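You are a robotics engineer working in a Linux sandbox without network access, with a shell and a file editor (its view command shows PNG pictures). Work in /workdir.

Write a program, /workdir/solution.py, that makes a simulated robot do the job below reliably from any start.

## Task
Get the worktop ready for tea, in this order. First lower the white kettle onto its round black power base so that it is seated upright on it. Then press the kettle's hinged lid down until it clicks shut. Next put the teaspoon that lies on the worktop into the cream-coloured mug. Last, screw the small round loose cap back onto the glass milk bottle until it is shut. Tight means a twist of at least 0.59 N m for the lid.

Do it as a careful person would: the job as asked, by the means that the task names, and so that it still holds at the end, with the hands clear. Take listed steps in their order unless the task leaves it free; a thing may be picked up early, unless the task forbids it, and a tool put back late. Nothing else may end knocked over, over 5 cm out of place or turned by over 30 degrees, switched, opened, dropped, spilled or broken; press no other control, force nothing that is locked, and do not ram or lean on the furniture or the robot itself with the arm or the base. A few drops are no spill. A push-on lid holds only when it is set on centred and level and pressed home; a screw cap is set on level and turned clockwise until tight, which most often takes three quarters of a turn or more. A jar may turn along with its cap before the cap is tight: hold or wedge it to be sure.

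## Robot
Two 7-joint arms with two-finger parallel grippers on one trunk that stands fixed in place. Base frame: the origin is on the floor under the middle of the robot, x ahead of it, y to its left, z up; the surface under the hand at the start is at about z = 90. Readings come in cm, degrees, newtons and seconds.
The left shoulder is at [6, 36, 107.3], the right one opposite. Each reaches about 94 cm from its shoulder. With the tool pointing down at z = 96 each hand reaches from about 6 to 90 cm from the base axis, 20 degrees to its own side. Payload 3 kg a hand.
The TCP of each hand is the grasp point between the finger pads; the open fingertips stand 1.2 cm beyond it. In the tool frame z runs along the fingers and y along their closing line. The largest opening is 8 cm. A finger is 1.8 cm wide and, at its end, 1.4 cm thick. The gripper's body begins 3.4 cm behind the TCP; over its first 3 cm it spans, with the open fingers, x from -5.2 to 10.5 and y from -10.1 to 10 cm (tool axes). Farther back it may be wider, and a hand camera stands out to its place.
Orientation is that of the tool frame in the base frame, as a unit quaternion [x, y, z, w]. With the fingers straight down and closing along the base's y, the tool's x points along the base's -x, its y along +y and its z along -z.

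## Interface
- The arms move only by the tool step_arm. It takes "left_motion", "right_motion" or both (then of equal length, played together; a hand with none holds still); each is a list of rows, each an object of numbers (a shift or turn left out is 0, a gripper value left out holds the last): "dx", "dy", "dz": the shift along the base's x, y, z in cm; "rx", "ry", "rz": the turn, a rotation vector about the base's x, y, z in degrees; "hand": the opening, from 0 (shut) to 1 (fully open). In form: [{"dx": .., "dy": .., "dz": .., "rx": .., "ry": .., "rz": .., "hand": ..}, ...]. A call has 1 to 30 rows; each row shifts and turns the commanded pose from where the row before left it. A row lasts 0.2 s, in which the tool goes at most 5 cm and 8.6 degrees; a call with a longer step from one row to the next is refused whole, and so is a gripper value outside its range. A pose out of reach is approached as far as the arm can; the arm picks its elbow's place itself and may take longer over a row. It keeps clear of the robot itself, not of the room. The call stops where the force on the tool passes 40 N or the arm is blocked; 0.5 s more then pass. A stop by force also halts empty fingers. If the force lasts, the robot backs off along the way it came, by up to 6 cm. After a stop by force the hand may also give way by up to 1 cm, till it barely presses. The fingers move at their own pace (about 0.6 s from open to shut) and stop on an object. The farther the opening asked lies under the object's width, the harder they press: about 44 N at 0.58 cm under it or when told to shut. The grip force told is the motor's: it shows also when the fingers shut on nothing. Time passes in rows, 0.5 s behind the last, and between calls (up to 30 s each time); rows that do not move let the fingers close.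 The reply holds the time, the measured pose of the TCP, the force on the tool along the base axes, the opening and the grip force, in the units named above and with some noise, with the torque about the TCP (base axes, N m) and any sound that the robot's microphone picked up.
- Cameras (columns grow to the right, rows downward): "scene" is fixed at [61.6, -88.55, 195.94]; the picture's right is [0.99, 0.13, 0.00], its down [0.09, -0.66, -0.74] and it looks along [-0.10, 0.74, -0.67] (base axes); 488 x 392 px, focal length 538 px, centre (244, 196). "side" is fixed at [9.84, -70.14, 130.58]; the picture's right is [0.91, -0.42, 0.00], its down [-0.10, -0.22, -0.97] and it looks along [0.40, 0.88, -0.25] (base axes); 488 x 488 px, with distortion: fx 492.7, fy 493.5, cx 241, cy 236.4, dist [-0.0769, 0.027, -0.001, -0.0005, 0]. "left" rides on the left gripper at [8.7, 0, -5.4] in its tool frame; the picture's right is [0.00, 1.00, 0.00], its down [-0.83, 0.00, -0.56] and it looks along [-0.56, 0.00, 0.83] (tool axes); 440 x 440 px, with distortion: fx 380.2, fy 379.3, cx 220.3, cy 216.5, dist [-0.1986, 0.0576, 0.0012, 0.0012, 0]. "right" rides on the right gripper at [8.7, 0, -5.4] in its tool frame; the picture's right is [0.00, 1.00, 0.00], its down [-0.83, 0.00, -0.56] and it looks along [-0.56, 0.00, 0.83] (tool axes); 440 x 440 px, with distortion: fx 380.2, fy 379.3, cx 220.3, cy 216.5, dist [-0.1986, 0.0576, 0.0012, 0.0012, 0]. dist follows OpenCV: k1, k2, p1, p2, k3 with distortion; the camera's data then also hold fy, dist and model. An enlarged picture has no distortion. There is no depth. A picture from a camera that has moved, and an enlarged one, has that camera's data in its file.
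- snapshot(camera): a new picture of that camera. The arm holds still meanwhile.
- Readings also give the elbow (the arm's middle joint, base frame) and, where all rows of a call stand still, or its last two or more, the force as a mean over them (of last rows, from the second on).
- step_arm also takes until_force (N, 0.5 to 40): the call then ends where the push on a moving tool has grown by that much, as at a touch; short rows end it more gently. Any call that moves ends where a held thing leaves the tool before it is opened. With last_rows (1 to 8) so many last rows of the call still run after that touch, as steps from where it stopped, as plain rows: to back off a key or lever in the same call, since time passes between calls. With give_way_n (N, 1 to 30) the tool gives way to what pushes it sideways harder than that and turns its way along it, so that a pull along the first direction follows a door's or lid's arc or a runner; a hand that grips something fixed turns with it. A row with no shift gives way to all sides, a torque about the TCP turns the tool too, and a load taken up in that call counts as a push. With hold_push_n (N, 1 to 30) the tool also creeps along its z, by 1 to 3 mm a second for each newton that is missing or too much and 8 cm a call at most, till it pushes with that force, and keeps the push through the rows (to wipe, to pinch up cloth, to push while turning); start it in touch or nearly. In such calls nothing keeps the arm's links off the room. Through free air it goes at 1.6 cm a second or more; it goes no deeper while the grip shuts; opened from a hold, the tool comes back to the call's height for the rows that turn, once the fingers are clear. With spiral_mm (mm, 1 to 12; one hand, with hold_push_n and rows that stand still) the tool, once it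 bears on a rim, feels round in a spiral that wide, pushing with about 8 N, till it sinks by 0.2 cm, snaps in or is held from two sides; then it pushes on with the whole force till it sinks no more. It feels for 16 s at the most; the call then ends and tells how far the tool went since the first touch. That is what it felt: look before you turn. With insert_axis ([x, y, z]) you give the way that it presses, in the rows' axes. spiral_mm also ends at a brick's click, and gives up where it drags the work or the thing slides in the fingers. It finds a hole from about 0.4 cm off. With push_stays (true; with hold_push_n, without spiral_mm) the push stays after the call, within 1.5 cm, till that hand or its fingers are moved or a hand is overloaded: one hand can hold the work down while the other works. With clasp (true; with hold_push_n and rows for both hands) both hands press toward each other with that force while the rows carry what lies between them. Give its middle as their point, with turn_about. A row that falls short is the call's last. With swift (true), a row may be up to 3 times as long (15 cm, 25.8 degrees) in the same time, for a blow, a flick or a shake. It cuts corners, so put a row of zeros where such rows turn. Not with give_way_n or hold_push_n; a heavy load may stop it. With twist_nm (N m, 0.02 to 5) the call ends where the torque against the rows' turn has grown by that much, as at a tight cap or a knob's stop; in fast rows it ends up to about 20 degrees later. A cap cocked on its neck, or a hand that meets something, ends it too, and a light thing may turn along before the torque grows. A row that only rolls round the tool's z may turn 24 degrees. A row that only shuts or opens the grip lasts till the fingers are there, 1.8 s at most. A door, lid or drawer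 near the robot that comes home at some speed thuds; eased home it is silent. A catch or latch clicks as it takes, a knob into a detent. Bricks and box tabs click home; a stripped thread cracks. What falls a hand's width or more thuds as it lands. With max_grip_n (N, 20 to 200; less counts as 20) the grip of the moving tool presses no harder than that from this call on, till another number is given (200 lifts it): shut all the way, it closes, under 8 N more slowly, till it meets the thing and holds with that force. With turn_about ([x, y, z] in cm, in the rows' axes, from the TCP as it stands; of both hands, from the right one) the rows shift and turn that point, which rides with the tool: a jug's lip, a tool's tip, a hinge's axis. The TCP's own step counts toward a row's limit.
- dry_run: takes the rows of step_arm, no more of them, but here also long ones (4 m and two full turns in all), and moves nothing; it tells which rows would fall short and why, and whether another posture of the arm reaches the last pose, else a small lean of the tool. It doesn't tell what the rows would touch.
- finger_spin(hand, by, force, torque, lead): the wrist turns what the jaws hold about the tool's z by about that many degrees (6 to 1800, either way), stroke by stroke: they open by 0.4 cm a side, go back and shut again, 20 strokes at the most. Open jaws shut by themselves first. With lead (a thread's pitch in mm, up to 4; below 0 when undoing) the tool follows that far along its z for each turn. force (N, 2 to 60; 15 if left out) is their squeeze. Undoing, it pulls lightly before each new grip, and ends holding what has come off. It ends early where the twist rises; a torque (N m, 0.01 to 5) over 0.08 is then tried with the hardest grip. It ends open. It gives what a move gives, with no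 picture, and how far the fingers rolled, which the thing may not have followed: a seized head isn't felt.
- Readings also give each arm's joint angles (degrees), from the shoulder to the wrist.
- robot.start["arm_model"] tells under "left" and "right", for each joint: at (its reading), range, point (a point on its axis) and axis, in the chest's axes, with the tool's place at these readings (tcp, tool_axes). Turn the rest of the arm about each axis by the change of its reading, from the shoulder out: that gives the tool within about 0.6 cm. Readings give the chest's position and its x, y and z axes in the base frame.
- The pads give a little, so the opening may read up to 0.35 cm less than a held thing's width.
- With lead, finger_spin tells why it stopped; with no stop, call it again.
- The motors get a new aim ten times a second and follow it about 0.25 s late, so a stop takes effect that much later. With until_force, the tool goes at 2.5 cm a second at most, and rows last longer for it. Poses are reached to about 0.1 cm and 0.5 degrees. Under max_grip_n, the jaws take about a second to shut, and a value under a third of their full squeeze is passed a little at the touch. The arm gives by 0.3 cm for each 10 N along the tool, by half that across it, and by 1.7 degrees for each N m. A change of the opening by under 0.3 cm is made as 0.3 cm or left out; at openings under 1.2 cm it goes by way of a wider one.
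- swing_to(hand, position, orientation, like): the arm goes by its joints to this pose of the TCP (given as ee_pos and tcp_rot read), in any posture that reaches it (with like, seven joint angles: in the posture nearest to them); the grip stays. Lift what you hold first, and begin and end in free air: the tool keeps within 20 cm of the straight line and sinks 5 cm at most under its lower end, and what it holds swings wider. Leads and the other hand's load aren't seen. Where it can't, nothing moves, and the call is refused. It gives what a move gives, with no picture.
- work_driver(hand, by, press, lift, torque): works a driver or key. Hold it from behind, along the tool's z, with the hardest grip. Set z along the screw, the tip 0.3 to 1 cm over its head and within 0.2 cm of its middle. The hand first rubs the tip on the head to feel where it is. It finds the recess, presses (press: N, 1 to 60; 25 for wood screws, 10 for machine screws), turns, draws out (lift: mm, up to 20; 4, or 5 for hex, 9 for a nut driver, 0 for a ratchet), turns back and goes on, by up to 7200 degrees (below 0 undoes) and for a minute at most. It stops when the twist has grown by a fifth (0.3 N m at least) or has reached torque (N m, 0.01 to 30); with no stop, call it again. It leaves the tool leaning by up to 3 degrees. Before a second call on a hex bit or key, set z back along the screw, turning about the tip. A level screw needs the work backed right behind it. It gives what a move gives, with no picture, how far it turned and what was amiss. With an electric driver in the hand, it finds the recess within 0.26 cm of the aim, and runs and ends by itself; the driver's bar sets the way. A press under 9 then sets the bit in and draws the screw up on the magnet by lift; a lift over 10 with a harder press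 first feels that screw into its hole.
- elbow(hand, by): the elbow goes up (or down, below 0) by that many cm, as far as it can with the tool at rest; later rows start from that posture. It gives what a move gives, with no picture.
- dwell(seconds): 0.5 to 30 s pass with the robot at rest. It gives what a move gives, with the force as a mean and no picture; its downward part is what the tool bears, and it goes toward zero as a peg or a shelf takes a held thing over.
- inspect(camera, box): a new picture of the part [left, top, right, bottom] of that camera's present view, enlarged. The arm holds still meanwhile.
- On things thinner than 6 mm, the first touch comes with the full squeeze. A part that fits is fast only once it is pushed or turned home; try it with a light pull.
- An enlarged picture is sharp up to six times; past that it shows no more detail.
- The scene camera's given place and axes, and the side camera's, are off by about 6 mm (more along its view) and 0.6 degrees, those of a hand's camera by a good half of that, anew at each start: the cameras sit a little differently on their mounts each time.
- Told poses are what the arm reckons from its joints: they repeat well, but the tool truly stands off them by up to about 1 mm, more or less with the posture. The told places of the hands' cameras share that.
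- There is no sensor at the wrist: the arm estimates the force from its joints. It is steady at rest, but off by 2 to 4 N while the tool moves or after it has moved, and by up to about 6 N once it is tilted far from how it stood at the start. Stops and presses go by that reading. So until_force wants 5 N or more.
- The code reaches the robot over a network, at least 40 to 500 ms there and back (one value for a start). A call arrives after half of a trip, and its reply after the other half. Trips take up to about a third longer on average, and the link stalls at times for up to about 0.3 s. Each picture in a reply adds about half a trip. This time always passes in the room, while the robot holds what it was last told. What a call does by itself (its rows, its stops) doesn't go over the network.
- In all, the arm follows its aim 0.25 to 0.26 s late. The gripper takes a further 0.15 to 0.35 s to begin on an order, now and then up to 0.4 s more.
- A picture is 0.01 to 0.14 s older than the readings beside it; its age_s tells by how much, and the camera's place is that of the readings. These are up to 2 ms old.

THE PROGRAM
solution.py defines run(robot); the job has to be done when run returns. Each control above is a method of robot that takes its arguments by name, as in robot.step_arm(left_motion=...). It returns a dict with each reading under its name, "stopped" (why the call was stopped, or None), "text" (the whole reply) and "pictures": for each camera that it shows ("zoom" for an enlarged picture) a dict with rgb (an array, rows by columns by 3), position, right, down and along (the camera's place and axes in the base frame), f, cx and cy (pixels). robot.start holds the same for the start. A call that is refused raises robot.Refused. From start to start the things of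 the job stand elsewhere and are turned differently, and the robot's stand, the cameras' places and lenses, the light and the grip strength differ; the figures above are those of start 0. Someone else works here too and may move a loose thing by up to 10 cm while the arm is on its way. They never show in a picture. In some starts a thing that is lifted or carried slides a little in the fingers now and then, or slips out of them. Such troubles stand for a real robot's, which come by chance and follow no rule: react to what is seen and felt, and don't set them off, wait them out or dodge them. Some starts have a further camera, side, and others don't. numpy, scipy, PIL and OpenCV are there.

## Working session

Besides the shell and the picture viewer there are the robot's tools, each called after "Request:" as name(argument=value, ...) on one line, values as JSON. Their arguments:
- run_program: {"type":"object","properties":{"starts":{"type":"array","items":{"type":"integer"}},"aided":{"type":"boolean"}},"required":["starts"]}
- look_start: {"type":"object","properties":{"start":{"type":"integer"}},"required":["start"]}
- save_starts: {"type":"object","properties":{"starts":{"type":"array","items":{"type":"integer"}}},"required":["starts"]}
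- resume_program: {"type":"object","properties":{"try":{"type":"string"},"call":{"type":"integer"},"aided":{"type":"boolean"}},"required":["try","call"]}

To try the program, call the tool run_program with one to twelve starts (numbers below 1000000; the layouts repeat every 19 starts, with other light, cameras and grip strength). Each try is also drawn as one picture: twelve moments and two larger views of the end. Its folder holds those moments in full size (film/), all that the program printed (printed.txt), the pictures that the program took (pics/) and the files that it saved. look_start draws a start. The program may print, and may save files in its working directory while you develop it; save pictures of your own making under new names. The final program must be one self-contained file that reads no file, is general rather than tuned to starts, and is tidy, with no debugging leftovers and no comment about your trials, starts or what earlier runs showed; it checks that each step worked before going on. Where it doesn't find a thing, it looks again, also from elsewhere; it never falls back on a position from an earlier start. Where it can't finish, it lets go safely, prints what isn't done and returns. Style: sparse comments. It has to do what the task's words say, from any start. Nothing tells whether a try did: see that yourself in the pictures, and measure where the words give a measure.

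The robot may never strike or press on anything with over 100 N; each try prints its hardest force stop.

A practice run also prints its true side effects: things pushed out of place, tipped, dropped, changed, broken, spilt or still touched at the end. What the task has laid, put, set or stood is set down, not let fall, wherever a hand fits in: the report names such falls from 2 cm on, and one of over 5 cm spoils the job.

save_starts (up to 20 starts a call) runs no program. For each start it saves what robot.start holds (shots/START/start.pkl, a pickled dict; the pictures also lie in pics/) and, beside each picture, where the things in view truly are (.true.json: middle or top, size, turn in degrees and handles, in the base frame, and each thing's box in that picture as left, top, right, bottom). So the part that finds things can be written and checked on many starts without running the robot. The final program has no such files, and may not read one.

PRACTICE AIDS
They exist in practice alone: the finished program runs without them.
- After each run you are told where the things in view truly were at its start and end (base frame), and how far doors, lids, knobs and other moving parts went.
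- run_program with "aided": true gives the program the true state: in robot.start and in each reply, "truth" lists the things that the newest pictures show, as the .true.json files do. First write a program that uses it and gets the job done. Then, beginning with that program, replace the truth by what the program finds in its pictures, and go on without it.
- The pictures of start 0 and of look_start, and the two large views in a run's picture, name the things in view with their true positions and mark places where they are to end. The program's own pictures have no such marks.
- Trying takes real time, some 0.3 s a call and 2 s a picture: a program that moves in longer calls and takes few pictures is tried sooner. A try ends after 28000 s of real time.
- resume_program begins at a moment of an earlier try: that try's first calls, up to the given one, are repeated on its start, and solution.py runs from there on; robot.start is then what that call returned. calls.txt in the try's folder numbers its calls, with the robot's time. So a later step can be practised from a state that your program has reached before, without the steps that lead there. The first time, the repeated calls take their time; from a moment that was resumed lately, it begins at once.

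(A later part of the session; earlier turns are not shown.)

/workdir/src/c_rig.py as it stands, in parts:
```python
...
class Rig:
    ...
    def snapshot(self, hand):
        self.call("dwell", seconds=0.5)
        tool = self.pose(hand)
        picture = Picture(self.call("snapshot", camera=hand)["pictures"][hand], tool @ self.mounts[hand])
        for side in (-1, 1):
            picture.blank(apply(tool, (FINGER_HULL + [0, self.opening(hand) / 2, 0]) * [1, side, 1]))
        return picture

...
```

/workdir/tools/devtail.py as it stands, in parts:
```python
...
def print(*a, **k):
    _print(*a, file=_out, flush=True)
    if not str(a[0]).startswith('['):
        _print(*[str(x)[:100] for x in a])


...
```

View /workdir/runs/057_start2048/film.png

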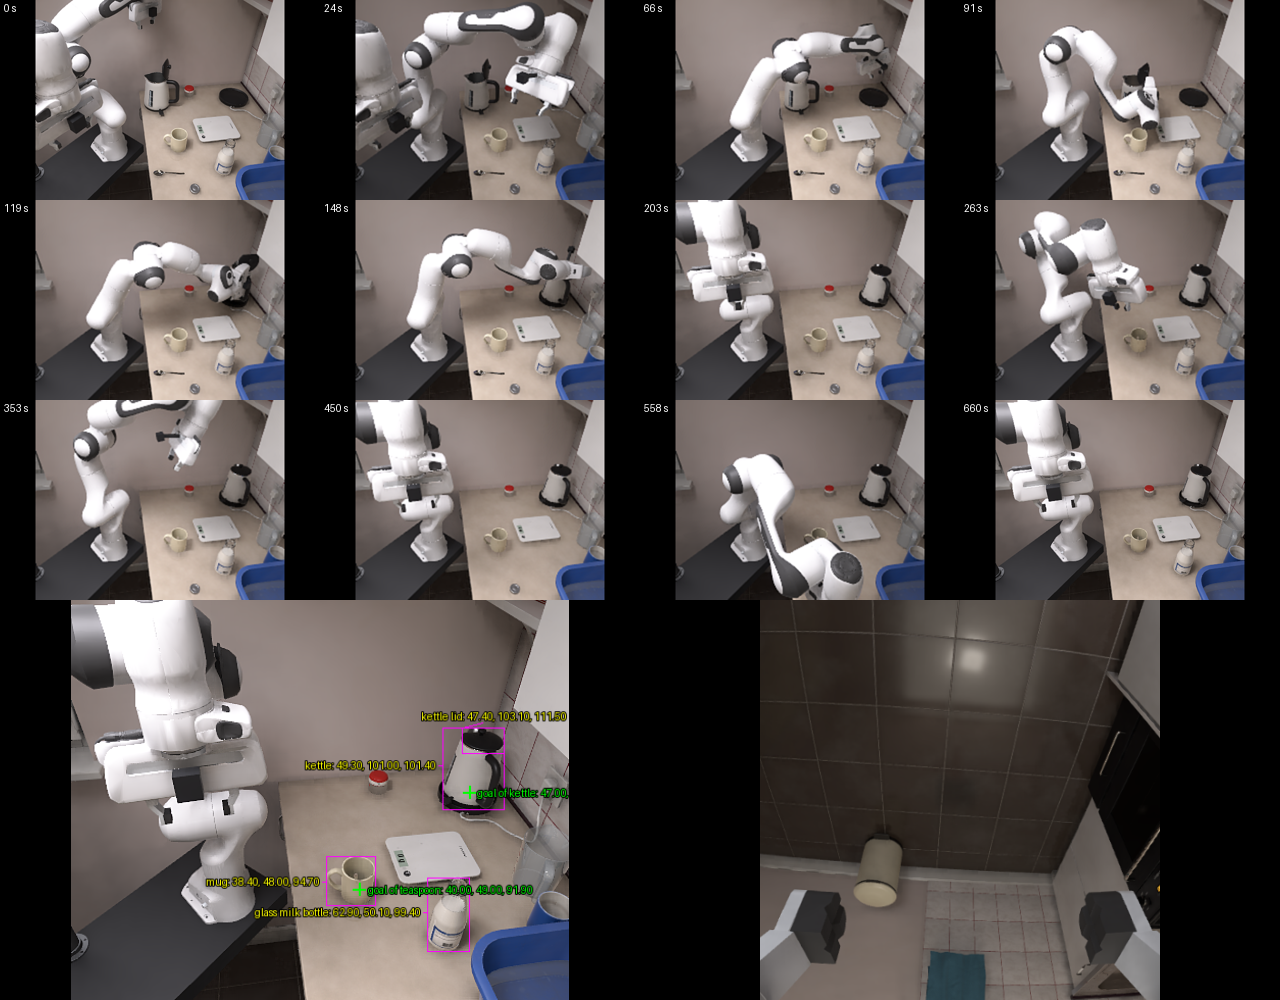

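View /workdir/runs/057_start2051/film.png

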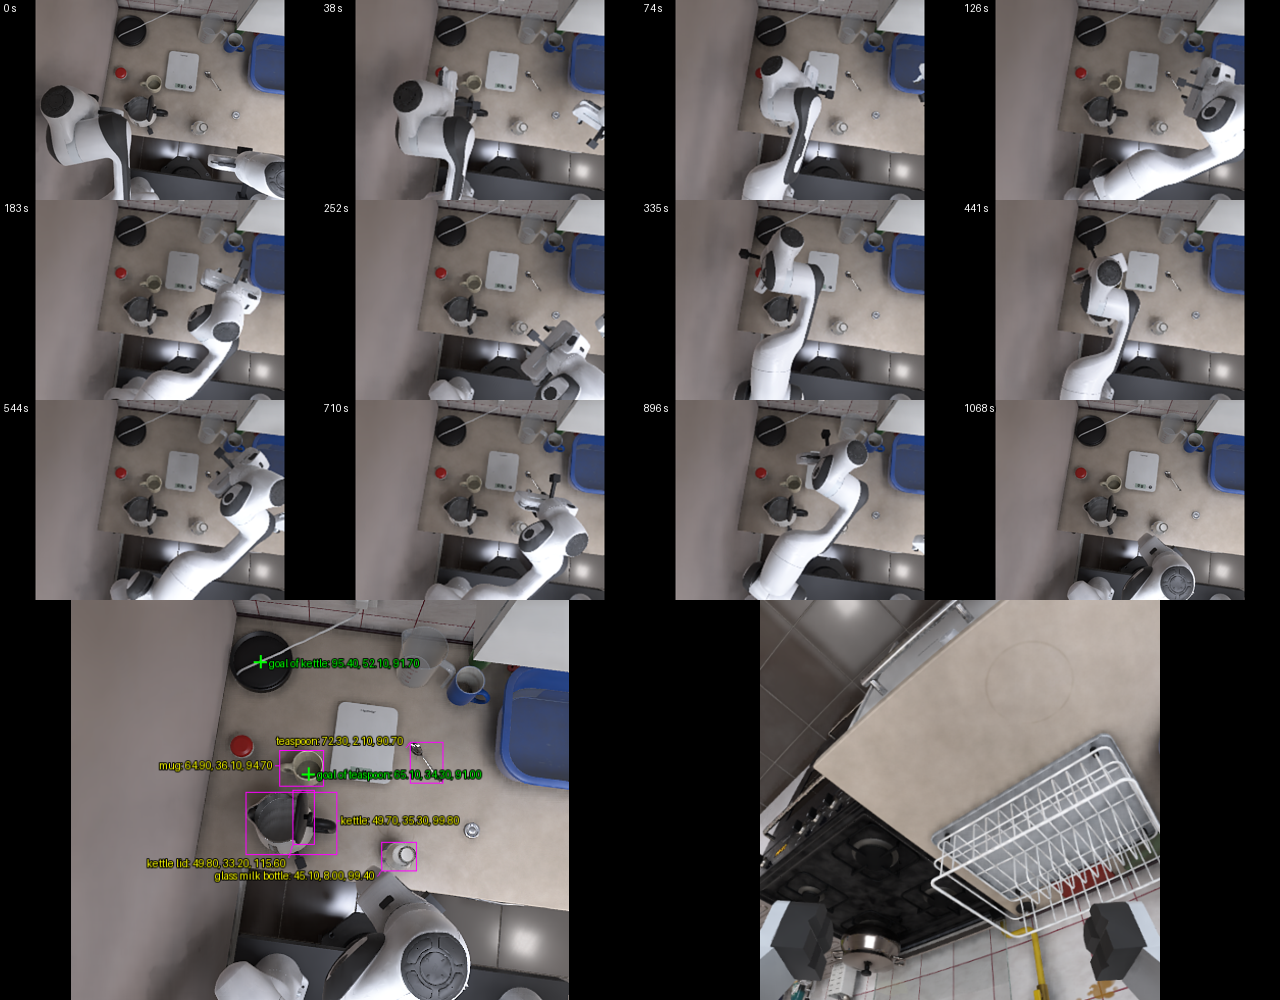

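```bash
cd /workdir && cp -r src old/src_057 && ls runs/057_start2048 runs/057_start2048/pics | head -150; tail -130 runs/057_start2048/calls.txt | cut -c1-200
```

```text
runs/057_start2048:
calls.txt
film
film.png
pics
printed.txt
solution.py

runs/057_start2048/pics:
000_left.json
000_left.png
000_right.json
000_right.png
000_scene.json
000_scene.png
000_side.json
000_side.png
002_left.json
002_left.png
004_right.json
004_right.png
008_left.json
008_left.png
012_left.json
012_left.png
015_left.json
015_left.png
019_left.json
019_left.png
022_left.json
022_left.png
026_left.json
026_left.png
034_left.json
034_left.png
038_left.json
038_left.png
045_left.json
045_left.png
048_left.json
048_left.png
053_left.json
053_left.png
057_left.json
057_left.png
060_left.json
060_left.png
064_left.json
064_left.png
067_left.json
067_left.png
071_left.json
071_left.png
074_left.json
074_left.png
078_left.json
078_left.png
081_left.json
081_left.png
085_left.json
085_left.png
088_left.json
088_left.png
092_left.json
092_left.png
102_left.json
102_left.png
112_left.json
112_left.png
127_left.json
127_left.png
130_left.json
130_left.png
133_left.json
133_left.png
137_left.json
137_left.png
140_left.json
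140_left.png
145_left.json
145_left.png
148_left.json
148_left.png
154_left.json
154_left.png
164_left.json
164_left.png
168_left.json
168_left.png
174_left.json
174_left.png
181_left.json
181_left.png
184_left.json
184_left.png
188_left.json
188_left.png
191_left.json
191_left.png
194_left.json
194_left.png
199_left.json
199_left.png
203_left.json
203_left.png
212_left.json
212_left.png
215_left.json
215_left.png
219_left.json
219_left.png
222_left.json
222_left.png
225_left.json
225_left.png
229_left.json
229_left.png
233_left.json
233_left.png
241_left.json
241_left.png
244_left.json
244_left.png
267_right.json
267_right.png
270_right.json
270_right.png
276_left.json
276_left.png
283_left.json
283_left.png
288_left.json
288_left.png
343_left.json
343_left.png
346_left.json
346_left.png
350_left.json
350_left.png
353_left.json
353_left.png
358_left.json
358_left.png
362_left.json
362_left.png
369_left.json
369_left.png
372_left.json
372_left.png
391_left.json
220 437.6 s step_arm
221 438.7 s step_arm
222 440.8 s step_arm
223 443.3 s step_arm
224 445.6 s swing_to
225 447.8 s swing_to
226 449.9 s step_arm
227 452.8 s swing_to
228 455.0 s swing_to
229 456.2 s dwell
230 456.4 s snapshot
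231 459.7 s step_arm
232 460.9 s dwell
233 461.1 s snapshot
234 463.6 s step_arm
235 466.1 s step_arm
236 468.4 s step_arm
237 471.1 s swing_to
238 472.3 s dwell
239 472.5 s snapshot
240 477.1 s step_arm
241 479.4 s step_arm
242 480.3 s step_arm
243 482.0 s step_arm
244 483.2 s dwell
245 483.4 s snapshot
246 488.7 s step_arm
247 491.0 s swing_to
248 491.9 s swing_to
249 493.1 s dwell
250 493.3 s snapshot
251 495.5 s step_arm
252 498.4 s step_arm
253 500.1 s step_arm
254 501.2 s step_arm
255 502.9 s step_arm
256 504.4 s step_arm
257 505.9 s step_arm
258 507.4 s step_arm
259 508.9 s step_arm
260 510.4 s step_arm
261 511.9 s step_arm
262 513.4 s step_arm
263 514.9 s step_arm
264 516.4 s step_arm
265 517.9 s step_arm
266 519.4 s step_arm
267 520.9 s step_arm
268 522.4 s step_arm
269 523.8 s step_arm
270 525.3 s step_arm
271 526.9 s step_arm
272 528.4 s step_arm
273 529.5 s step_arm
274 531.6 s step_arm
275 535.5 s step_arm
276 539.6 s step_arm
277 541.3 s step_arm
278 542.8 s step_arm
279 544.1 s step_arm
280 545.4 s step_arm
281 547.2 s step_arm
282 548.5 s step_arm
283 549.8 s step_arm
284 551.1 s step_arm
285 552.4 s step_arm
286 553.7 s step_arm
287 555.8 s step_arm
288 557.9 s step_arm
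289 559.6 s step_arm
290 560.9 s step_arm
291 562.1 s step_arm
292 563.8 s step_arm
293 566.8 s step_arm
294 568.3 s step_arm
295 570.9 s step_arm
296 573.9 s swing_to
297 576.3 s swing_to
298 578.6 s swing_to
299 580.2 s swing_to
300 581.6 s swing_to
301 582.8 s dwell
302 583.0 s snapshot
303 585.0 s swing_to
304 586.2 s dwell
305 586.4 s snapshot
306 588.7 s swing_to
307 589.9 s dwell
308 590.1 s snapshot
309 592.3 s swing_to
310 593.5 s dwell
311 593.6 s snapshot
312 595.0 s swing_to
313 596.0 s swing_to
314 597.3 s swing_to
315 598.5 s dwell
316 598.7 s snapshot
317 606.5 s swing_to
318 608.3 s swing_to
319 609.5 s dwell
320 609.6 s snapshot
321 611.6 s swing_to
322 614.8 s step_arm
323 616.8 s swing_to
324 618.7 s swing_to
325 619.9 s dwell
326 620.1 s snapshot
327 623.1 s step_arm
328 624.3 s dwell
329 624.5 s snapshot
330 627.1 s step_arm
331 628.8 s step_arm
332 630.1 s step_arm
333 632.0 s step_arm
334 633.9 s step_arm
335 635.8 s step_arm
336 637.7 s step_arm
337 639.5 s step_arm
338 641.4 s step_arm
339 643.3 s step_arm
340 644.8 s step_arm
341 647.5 s step_arm
342 648.5 s step_arm
343 650.2 s step_arm
344 652.7 s step_arm
345 654.5 s swing_to
346 655.7 s dwell
347 655.9 s snapshot
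348 658.0 s swing_to
349 659.6 s swing_to
```

```bash
cd /workdir && ls runs/057_start2048/pics | grep png | tail -28 | tr '\n' ' '; ls runs/057_start2048/film; python3 - <<'E'
import cv2, numpy as np, glob
d='runs/057_start2048/pics/'
fs=sorted(glob.glob(d+'*.png'))
fs=[f for f in fs if int(f.split('/')[-1][:3])>=241]
ims=[]
for f in fs[:16]:
    im=cv2.imread(f); cv2.putText(im,f.split('/')[-1],(5,20),0,0.7,(0,255,255),2); ims.append(im)
while len(ims)%4: ims.append(np.zeros_like(ims[0]))
cv2.imwrite('viz/a2048.png',np.vstack([np.hstack(ims[i:i+4]) for i in range(0,len(ims),4)]))
d='runs/057_start2051/pics/'
fs=sorted(glob.glob(d+'*.png'))
fs=[f for f in fs if 'scene' not in f and 'side' not in f]
ims=[]
for f in fs[:12]:
    im=cv2.imread(f); cv2.putText(im,f.split('/')[-1],(5,20),0,0.7,(0,255,255),2); ims.append(im)
cv2.imwrite('viz/a2051.png',np.vstack([np.hstack(ims[i:i+4]) for i in range(0,len(ims),4)]))
E
ls tools exp extra
```

```text
188_left.png 191_left.png 194_left.png 199_left.png 203_left.png 212_left.png 215_left.png 219_left.png 222_left.png 225_left.png 229_left.png 233_left.png 241_left.png 244_left.png 267_right.png 270_right.png 276_left.png 283_left.png 288_left.png 343_left.png 346_left.png 350_left.png 353_left.png 358_left.png 362_left.png 369_left.png 372_left.png 391_left.png 00_0s.png
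01_24s.png
02_66s.png
03_91s.png
04_119s.png
05_148s.png
06_203s.png
07_263s.png
08_353s.png
09_450s.png
10_558s.png
11_660s.png
exp:
__pycache__
band.py
bases.py
capflip.py
capflip2.py
capviews.py
chord.py
conf.py
conf2.py
cord.py
cordviews.py
cover.py
drag.py
g1.py
hollow.py
hollow2.py
imp.py
impall.py
kih.py
kih2.py
kih3.py
kih4.py
l18.py
l18b.py
legs.py
lib.py
mem.py
mugs.npy
mugs.pkl
mugs.py
mugs2.py
mugs3.py
p1.txt
p2.txt
p3.txt
p4.txt
picks.py
pp.py
room.py
sih.py
top.py
tw.py
tw2.py
yaw.py

extra:
base.py
cap_drop.py
cap_slip.py
grasp.py
kettle_only.py
oncord.py
probe.py
refuse.py
reseat.py
room_only.py
shifts.py
spoon_drop.py
spoon_grip.py

tools:
__pycache__
build.sh
cam.py
core.py
core1.py
data.py
dbg.py
devtail.py
evc.py
evf.py
fake.py
fing.py
grid.py
lg.sh
mont.py
plan.py
room.py
rv.py
scan1.py
scan2.py
sm.sh
summ.py
vz.py
```

View /workdir/viz/a2048.png

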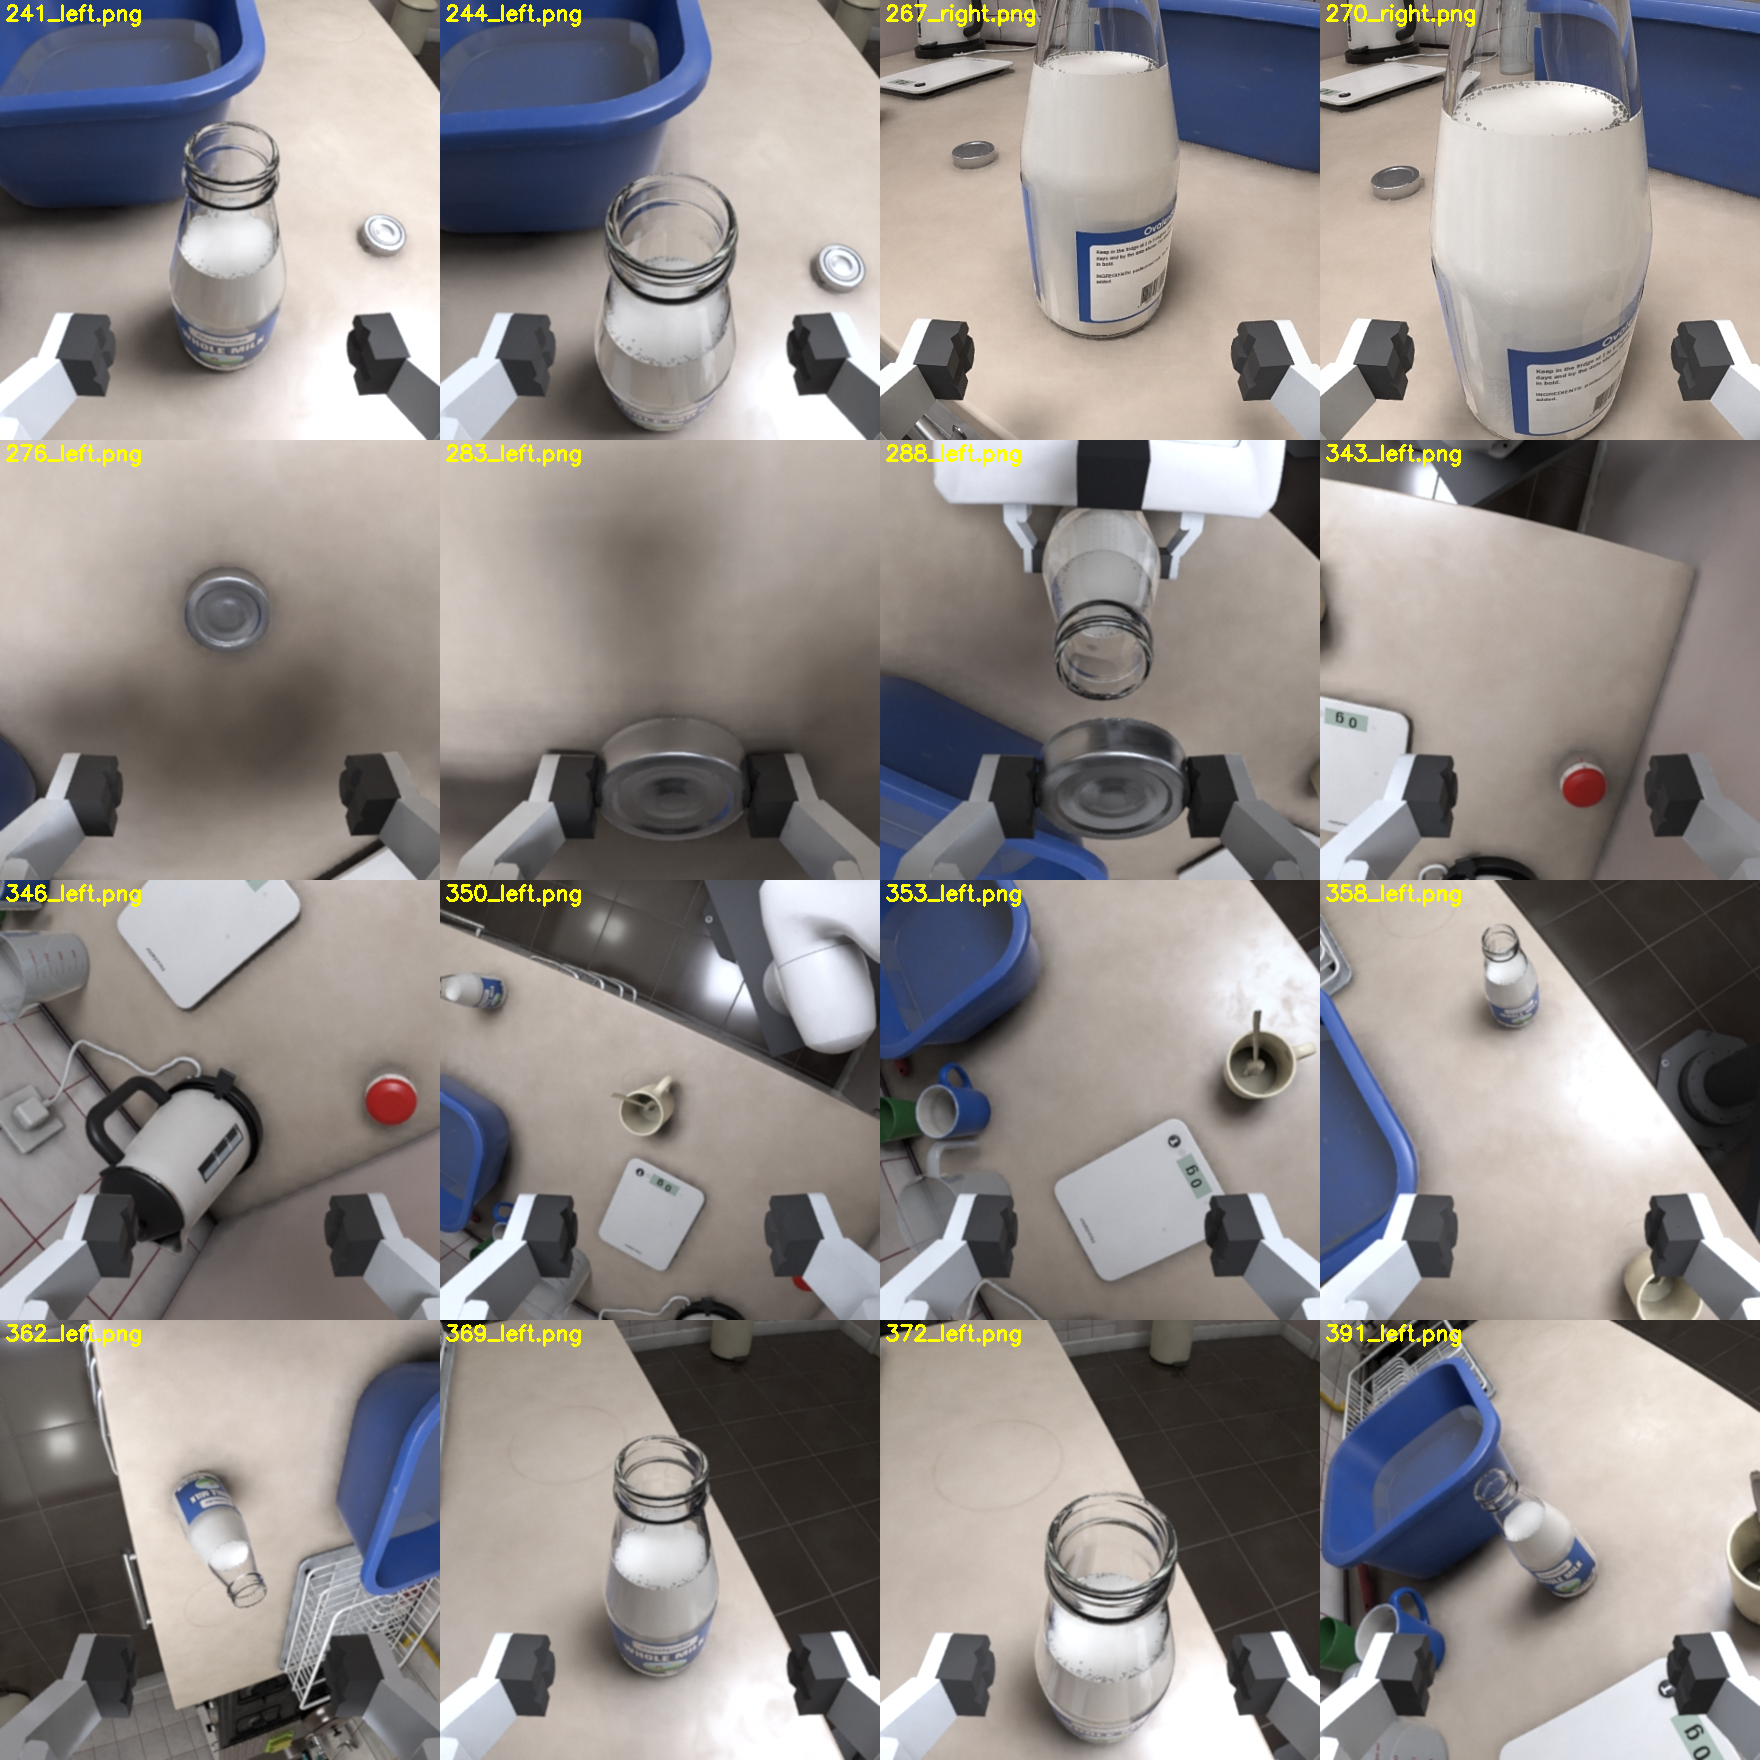

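View /workdir/viz/a2051.png

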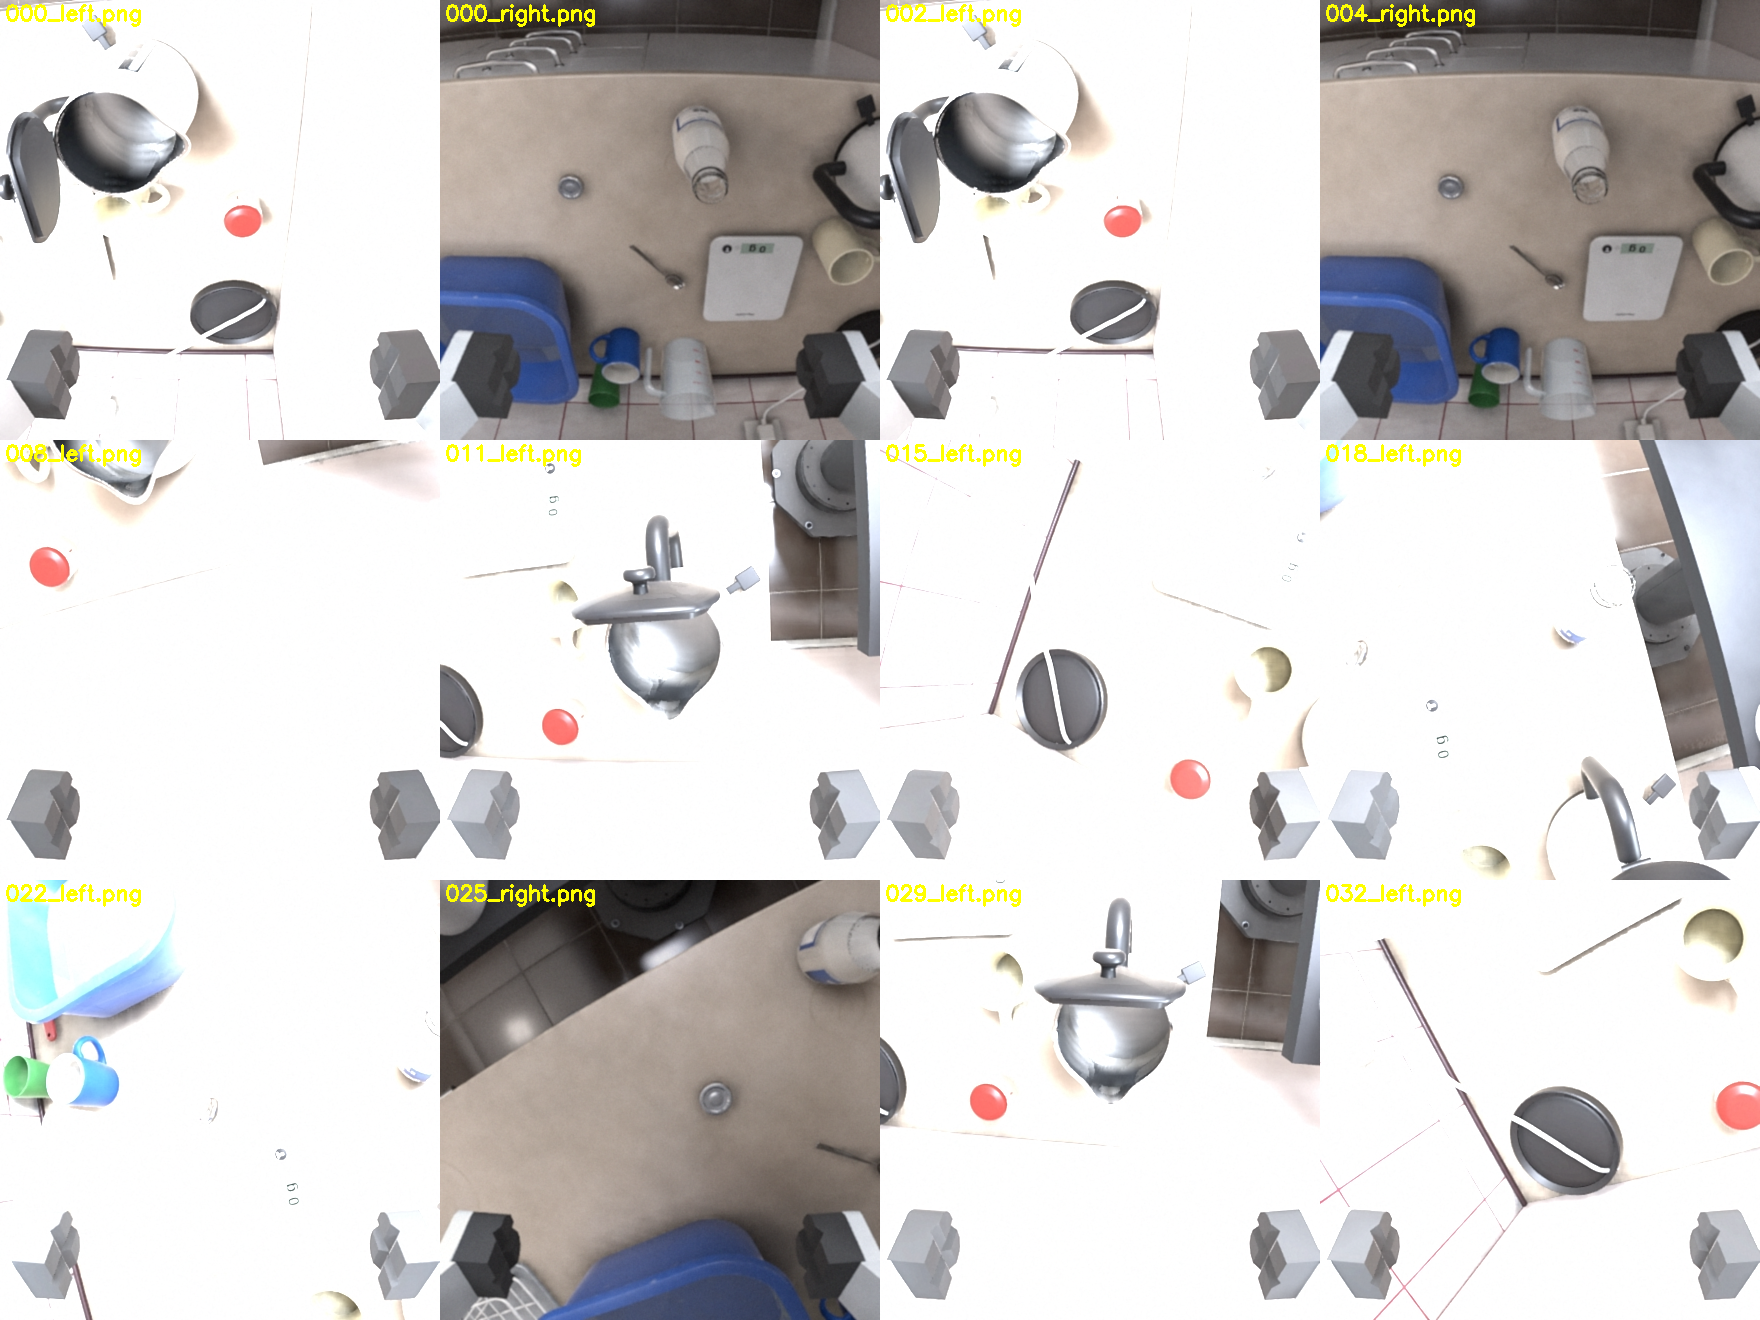

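```bash
cd /workdir && cp solution.py old/final_057.py && cat tools/devtail.py | head -150; cat > solution.py <<'E'
def run(robot):
    s = robot.start
    print({k: v for k, v in s.items() if k not in ("pictures", "arm_model", "text")})
    for c in ("left", "right", "scene"):
        robot.snapshot(camera=c)
E
```

```text
# ================================================================ development only
import json as _json, time as _time, traceback as _tb
np.set_printoptions(precision=2, suppress=True, linewidth=220)
_NAMES = {'kettle': 'kettle', 'base': 'kettle base', 'mug': 'mug', 'spoon': 'teaspoon', 'bottle': 'glass milk bottle', 'cap': 'lid', 'timer': 'kitchen timer'}
_T, _META, _STATE = {}, [], {'n': 0, 'tag': '', 't': 0, 'k': None, 'calls': 0}


def _wanted(t):
    if t['name'] == 'lid':
        return t['size'][0] < 6
    if t['name'] == 'mug':
        return bool(_STATE['k']) and norm(apply(inv(_STATE['k'].room), np.array(t['centre']))[:2] - [-16.4, -68.6]) > 5
    return True


def _true(name):
    t = _T.get(_NAMES.get(name))
    if t is None:
        return None
    c = np.array(t.get('centre', t.get('top')), float)
    y = t.get('yaw', 0)
    c[2] = t['foot_top_z'][0] if 'foot_top_z' in t else c[2] - 1.7
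    return upright(c - {'kettle': 3.1, 'mug': 1.9}.get(name, 0) * heading(y), y)


def _err(k, name, pose):
    t = _true(name)
    if t is None or pose is None:
        return 'at %s' % (None if pose is None else np.r_[place(pose), yaw_of(pose)])
    return 'err %s yaw %.1f tilt %s%s' % (place(pose) - place(t), wrap(yaw_of(pose) - yaw_of(t)) * k.kinds[name].turns, _T[_NAMES[name]].get('tilt'), ' XXX' if norm(level(place(pose) - place(t))) > 1.5 else '')


_out, _print = open('log.txt', 'w'), print


def print(*a, **k):
    _print(*a, file=_out, flush=True)
    if not str(a[0]).startswith('['):
        _print(*[str(x)[:100] for x in a])


def _log(*a):
    print('[%5.1f #%d p%d]' % (_STATE['t'], _STATE['calls'], _STATE['n']), *a, flush=True)


def _patch(cls, name):
    def deco(f):
        old = getattr(cls, name)
        setattr(cls, name, lambda self, *a, **k: f(old, self, *a, **k))
    return deco


@_patch(Rig, 'call')
def _(old, self, name, **k):
    _STATE['calls'] += 1
    try:
        r = old(self, name, **k)
    except Trouble as e:
        _log('REFUSED', e, np.round(k.get('like', 0)), np.round(k.get('position', 0)), 'from', self.joints('left').round(), self.joints('right').round())
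        raise
    _STATE['t'] = r.get('t', _STATE['t'])
    for t in filter(_wanted, r.get('truth') or []):
        p = _T.get(t['name'])
        if p and 'now' in t and abs(t['now'] - p['now']) > 1:
            _log('   truth:', t['name'], p['now'], '->', t['now'])
        if p and t['name'] in _NAMES.values() and norm(np.subtract(t.get('centre', t.get('top')), p.get('centre', p.get('top')))) > 1 and name == 'snapshot':
            _log('   truth: moved', t['name'], p.get('centre', p.get('top')), '->', t.get('centre', t.get('top')), t.get('yaw'), t.get('tilt'))
        _T[t['name']] = t
    if (r.get('stopped') and not (k.get('until_force') and 'as much as was asked' in r['stopped'] and len(_STATE.get('down', '')))) or r.get('heard'):
        _log('   ', name, 'stopped:', (r.get('stopped') or '')[:110], 'heard:', r.get('heard'))
    return r


@_patch(Rig, 'snapshot')
def _(old, self, hand):
    p = old(self, hand)
    tool = self.pose(hand)
    k = _STATE['k']
    _STATE['n'] += 1
    _META.append(dict(hand=hand, tool=tool.tolist(), mount=self.mounts[hand].tolist(), opening=self.opening(hand), tag=_STATE['tag'], t=_STATE['t'],
                      truth=self.read.get('truth'), at={n: v.tolist() for n, v in k.at.items()} if k else {}, room=k.room.tolist() if k else None))
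    return p


@_patch(Kitchen, '__init__')
def _(old, self, rig):
    old(self, rig)
    _STATE['k'] = self
    for t in filter(_wanted, rig.robot.start.get('truth') or []):
        _T[t['name']] = t
    _STATE['k'] = self
    _log('room', place(self.room), yaw_of(self.room))


@_patch(Kitchen, 'survey')
def _(old, self, *a):
    _STATE['tag'] = 'survey'
    r = old(self, *a)
    _log('surveyed; room', place(self.room), yaw_of(self.room), r)
    _STATE['tag'] = ''
    return r


@_patch(Kitchen, 'locate')
def _(old, self, name, *a, **k):
    _STATE['tag'] = 'locate ' + name
    try:
        return old(self, name, *a, **k)
    finally:
        _STATE['tag'] = ''


_find, _like = find, likeness


def likeness(*a, **k):
    _STATE['like'] = _like(*a, **k)
    return _STATE['like']


def find(chart, kind, *a, **k):
    pose, score = _find(chart, kind, *a, **k)
    K = _STATE['k']
    name = next((n for n in K.kinds if K.kinds[n] is kind), None)
    _log('find', name, '%.2f' % score, _err(K, name, pose))
    return pose, score


@_patch(Kitchen, 'confirm')
def _(old, self, name, picture):
    _META[-1]['tag'] = 'confirm ' + name
    before = _err(self, name, self.at.get(name))
    try:
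        pose = old(self, name, picture)
        _log('confirm', name, '%.2f' % _STATE['like'], _err(self, name, pose))
    except Trouble:
        _log('confirm', name, '%.2f' % _STATE['like'], 'FAILED; expected', before)
        raise
    return pose


_sih, _sim, _marked, _streaks = spoon_in_hand, spoon_in_mug, marked, cap_streaks


def cap_streaks(picture, cap):
    r = _streaks(picture, cap)
    _META[-1]['tag'] = 'hollow'
    _log('streaks %.3f' % r, 'tilt', _T.get('lid', {}).get('tilt'))
```

Request:
resume_program(try="057_start2048", call=273)

```text
start 2048: the program ran to its end; ended at 530 s after 3 calls; force stops 0; side effects: milk bottle was pushed out of place; milk bottle is still touched; milk bottle/cap is still touched; picture: runs/058_start2048/film.png
truly, at the start (base frame, cm): kettle middle [13.9, 70.7, 99.8], turned 20.0 degrees; kettle base top [47.0, 103.3, 91.7], turned -161.0 degrees; kettle lid middle [15.9, 71.5, 115.6], turned to 81.8 degrees (shut 0.0, open 82.0); teaspoon middle [45.0, 33.6, 90.7], turned -143.0 degrees; mug middle [38.4, 48.0, 94.7], turned -147.0 degrees; glass milk bottle middle [63.1, 50.4, 99.4], turned -143.0 degrees
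truly, at the end (base frame, cm): kettle middle [49.3, 101.0, 101.4], turned -47.0 degrees; kettle base top [47.0, 103.3, 91.7], turned -161.0 degrees; kettle lid middle [47.4, 103.1, 111.5], turned to -0.0 degrees (shut 0.0, open 82.0); teaspoon middle [40.8, 47.0, 97.1], turned 112.0 degrees; mug middle [38.4, 48.0, 94.7], turned -147.0 degrees; glass milk bottle middle [66.4, 13.9, 99.4], turned -146.0 degrees; lid middle [65.8, 13.8, 109.3], turned 51.0 degrees; washing up bowl middle [90.9, 40.0, 97.5], turned -45.0 degrees
truly, parts that move: kettle lid turns from 0 (shut) to 82 (open) degrees: 81.8 at the start, -0 to 81.8 on the way, -0 at the end; kettle switch turns from 0 (shut) to 14 (open) degrees: 0 at the start, 0 to 0 on the way, 0 at the end; dial turns from 0 (shut) to 355 (open) degrees: 0 at the start, 0 to 0 on the way, 0 at the end; kitchen scale tare button slides from 0 (shut) to 2 (open) mm: -0 at the start, -0 to -0 on the way, -0 at the end; top drawer slides from 0 (shut) to 475 (open) mm: 0 at the start, 0 to 0 on the way, 0 at the end; second drawer slides from 0 (shut) to 475 (open) mm: 0 at the start, 0 to 0 on the way, 0 at the end; left crockery cupboard door turns from 0 (shut) to 108 (open) degrees: 0 at the start, 0 to 0 on the way, 0 at the end; dishwasher power button slides from 0 (shut) to 2 (open) mm: -0 at the start, -0 to -0 on the way, -0 at the end
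{'stopped': None, 't': 529.5, 'left_ee_pos': [66.27, 13.67, 109.71], 'left_tcp_rot': [1.0, 0.002, -0.002, 0.0], 'left_force': [-3.7, -1.3, 5.6], 'left_wrist_torque': [-0.07, 0.16, 0.05], 'left_gripper_width': 4.32, 'left_finger_force': 39.7, 'left_joint angles': [-1.3, 17.3, 24.8, 93.5, -7.5, 71.0, -154.8], 'left_elbow': [22.59, 32.9, 135.18], 'right_ee_pos': [66.18, 13.75, 96.91], 'right_tcp_rot': [0.549, 0.436, 0.554, -0.449], 'right_force': [2.5, 3.9, -0.5], 'right_wrist_torque': [0.42, 0.05, 0.47], 'right_gripper_width': 6.94, 'right_finger_force': 38.4, 'right_joint angles': [4.6, 46.6, 33.6, 93.8, 111.3, 47.9, 27.7], 'right_elbow': [33.2, -29.21, 124.0], "left joints allow a turn about the tool's z of": [80.0, -280.0], 'chest position': [-0.0, 0.0, 107.31], 'chest axes': [[1.0, 0.0, 0.0002], [0.0, 1.0, 0.0], [-0.0002, 0.0, 1.0]]}
```

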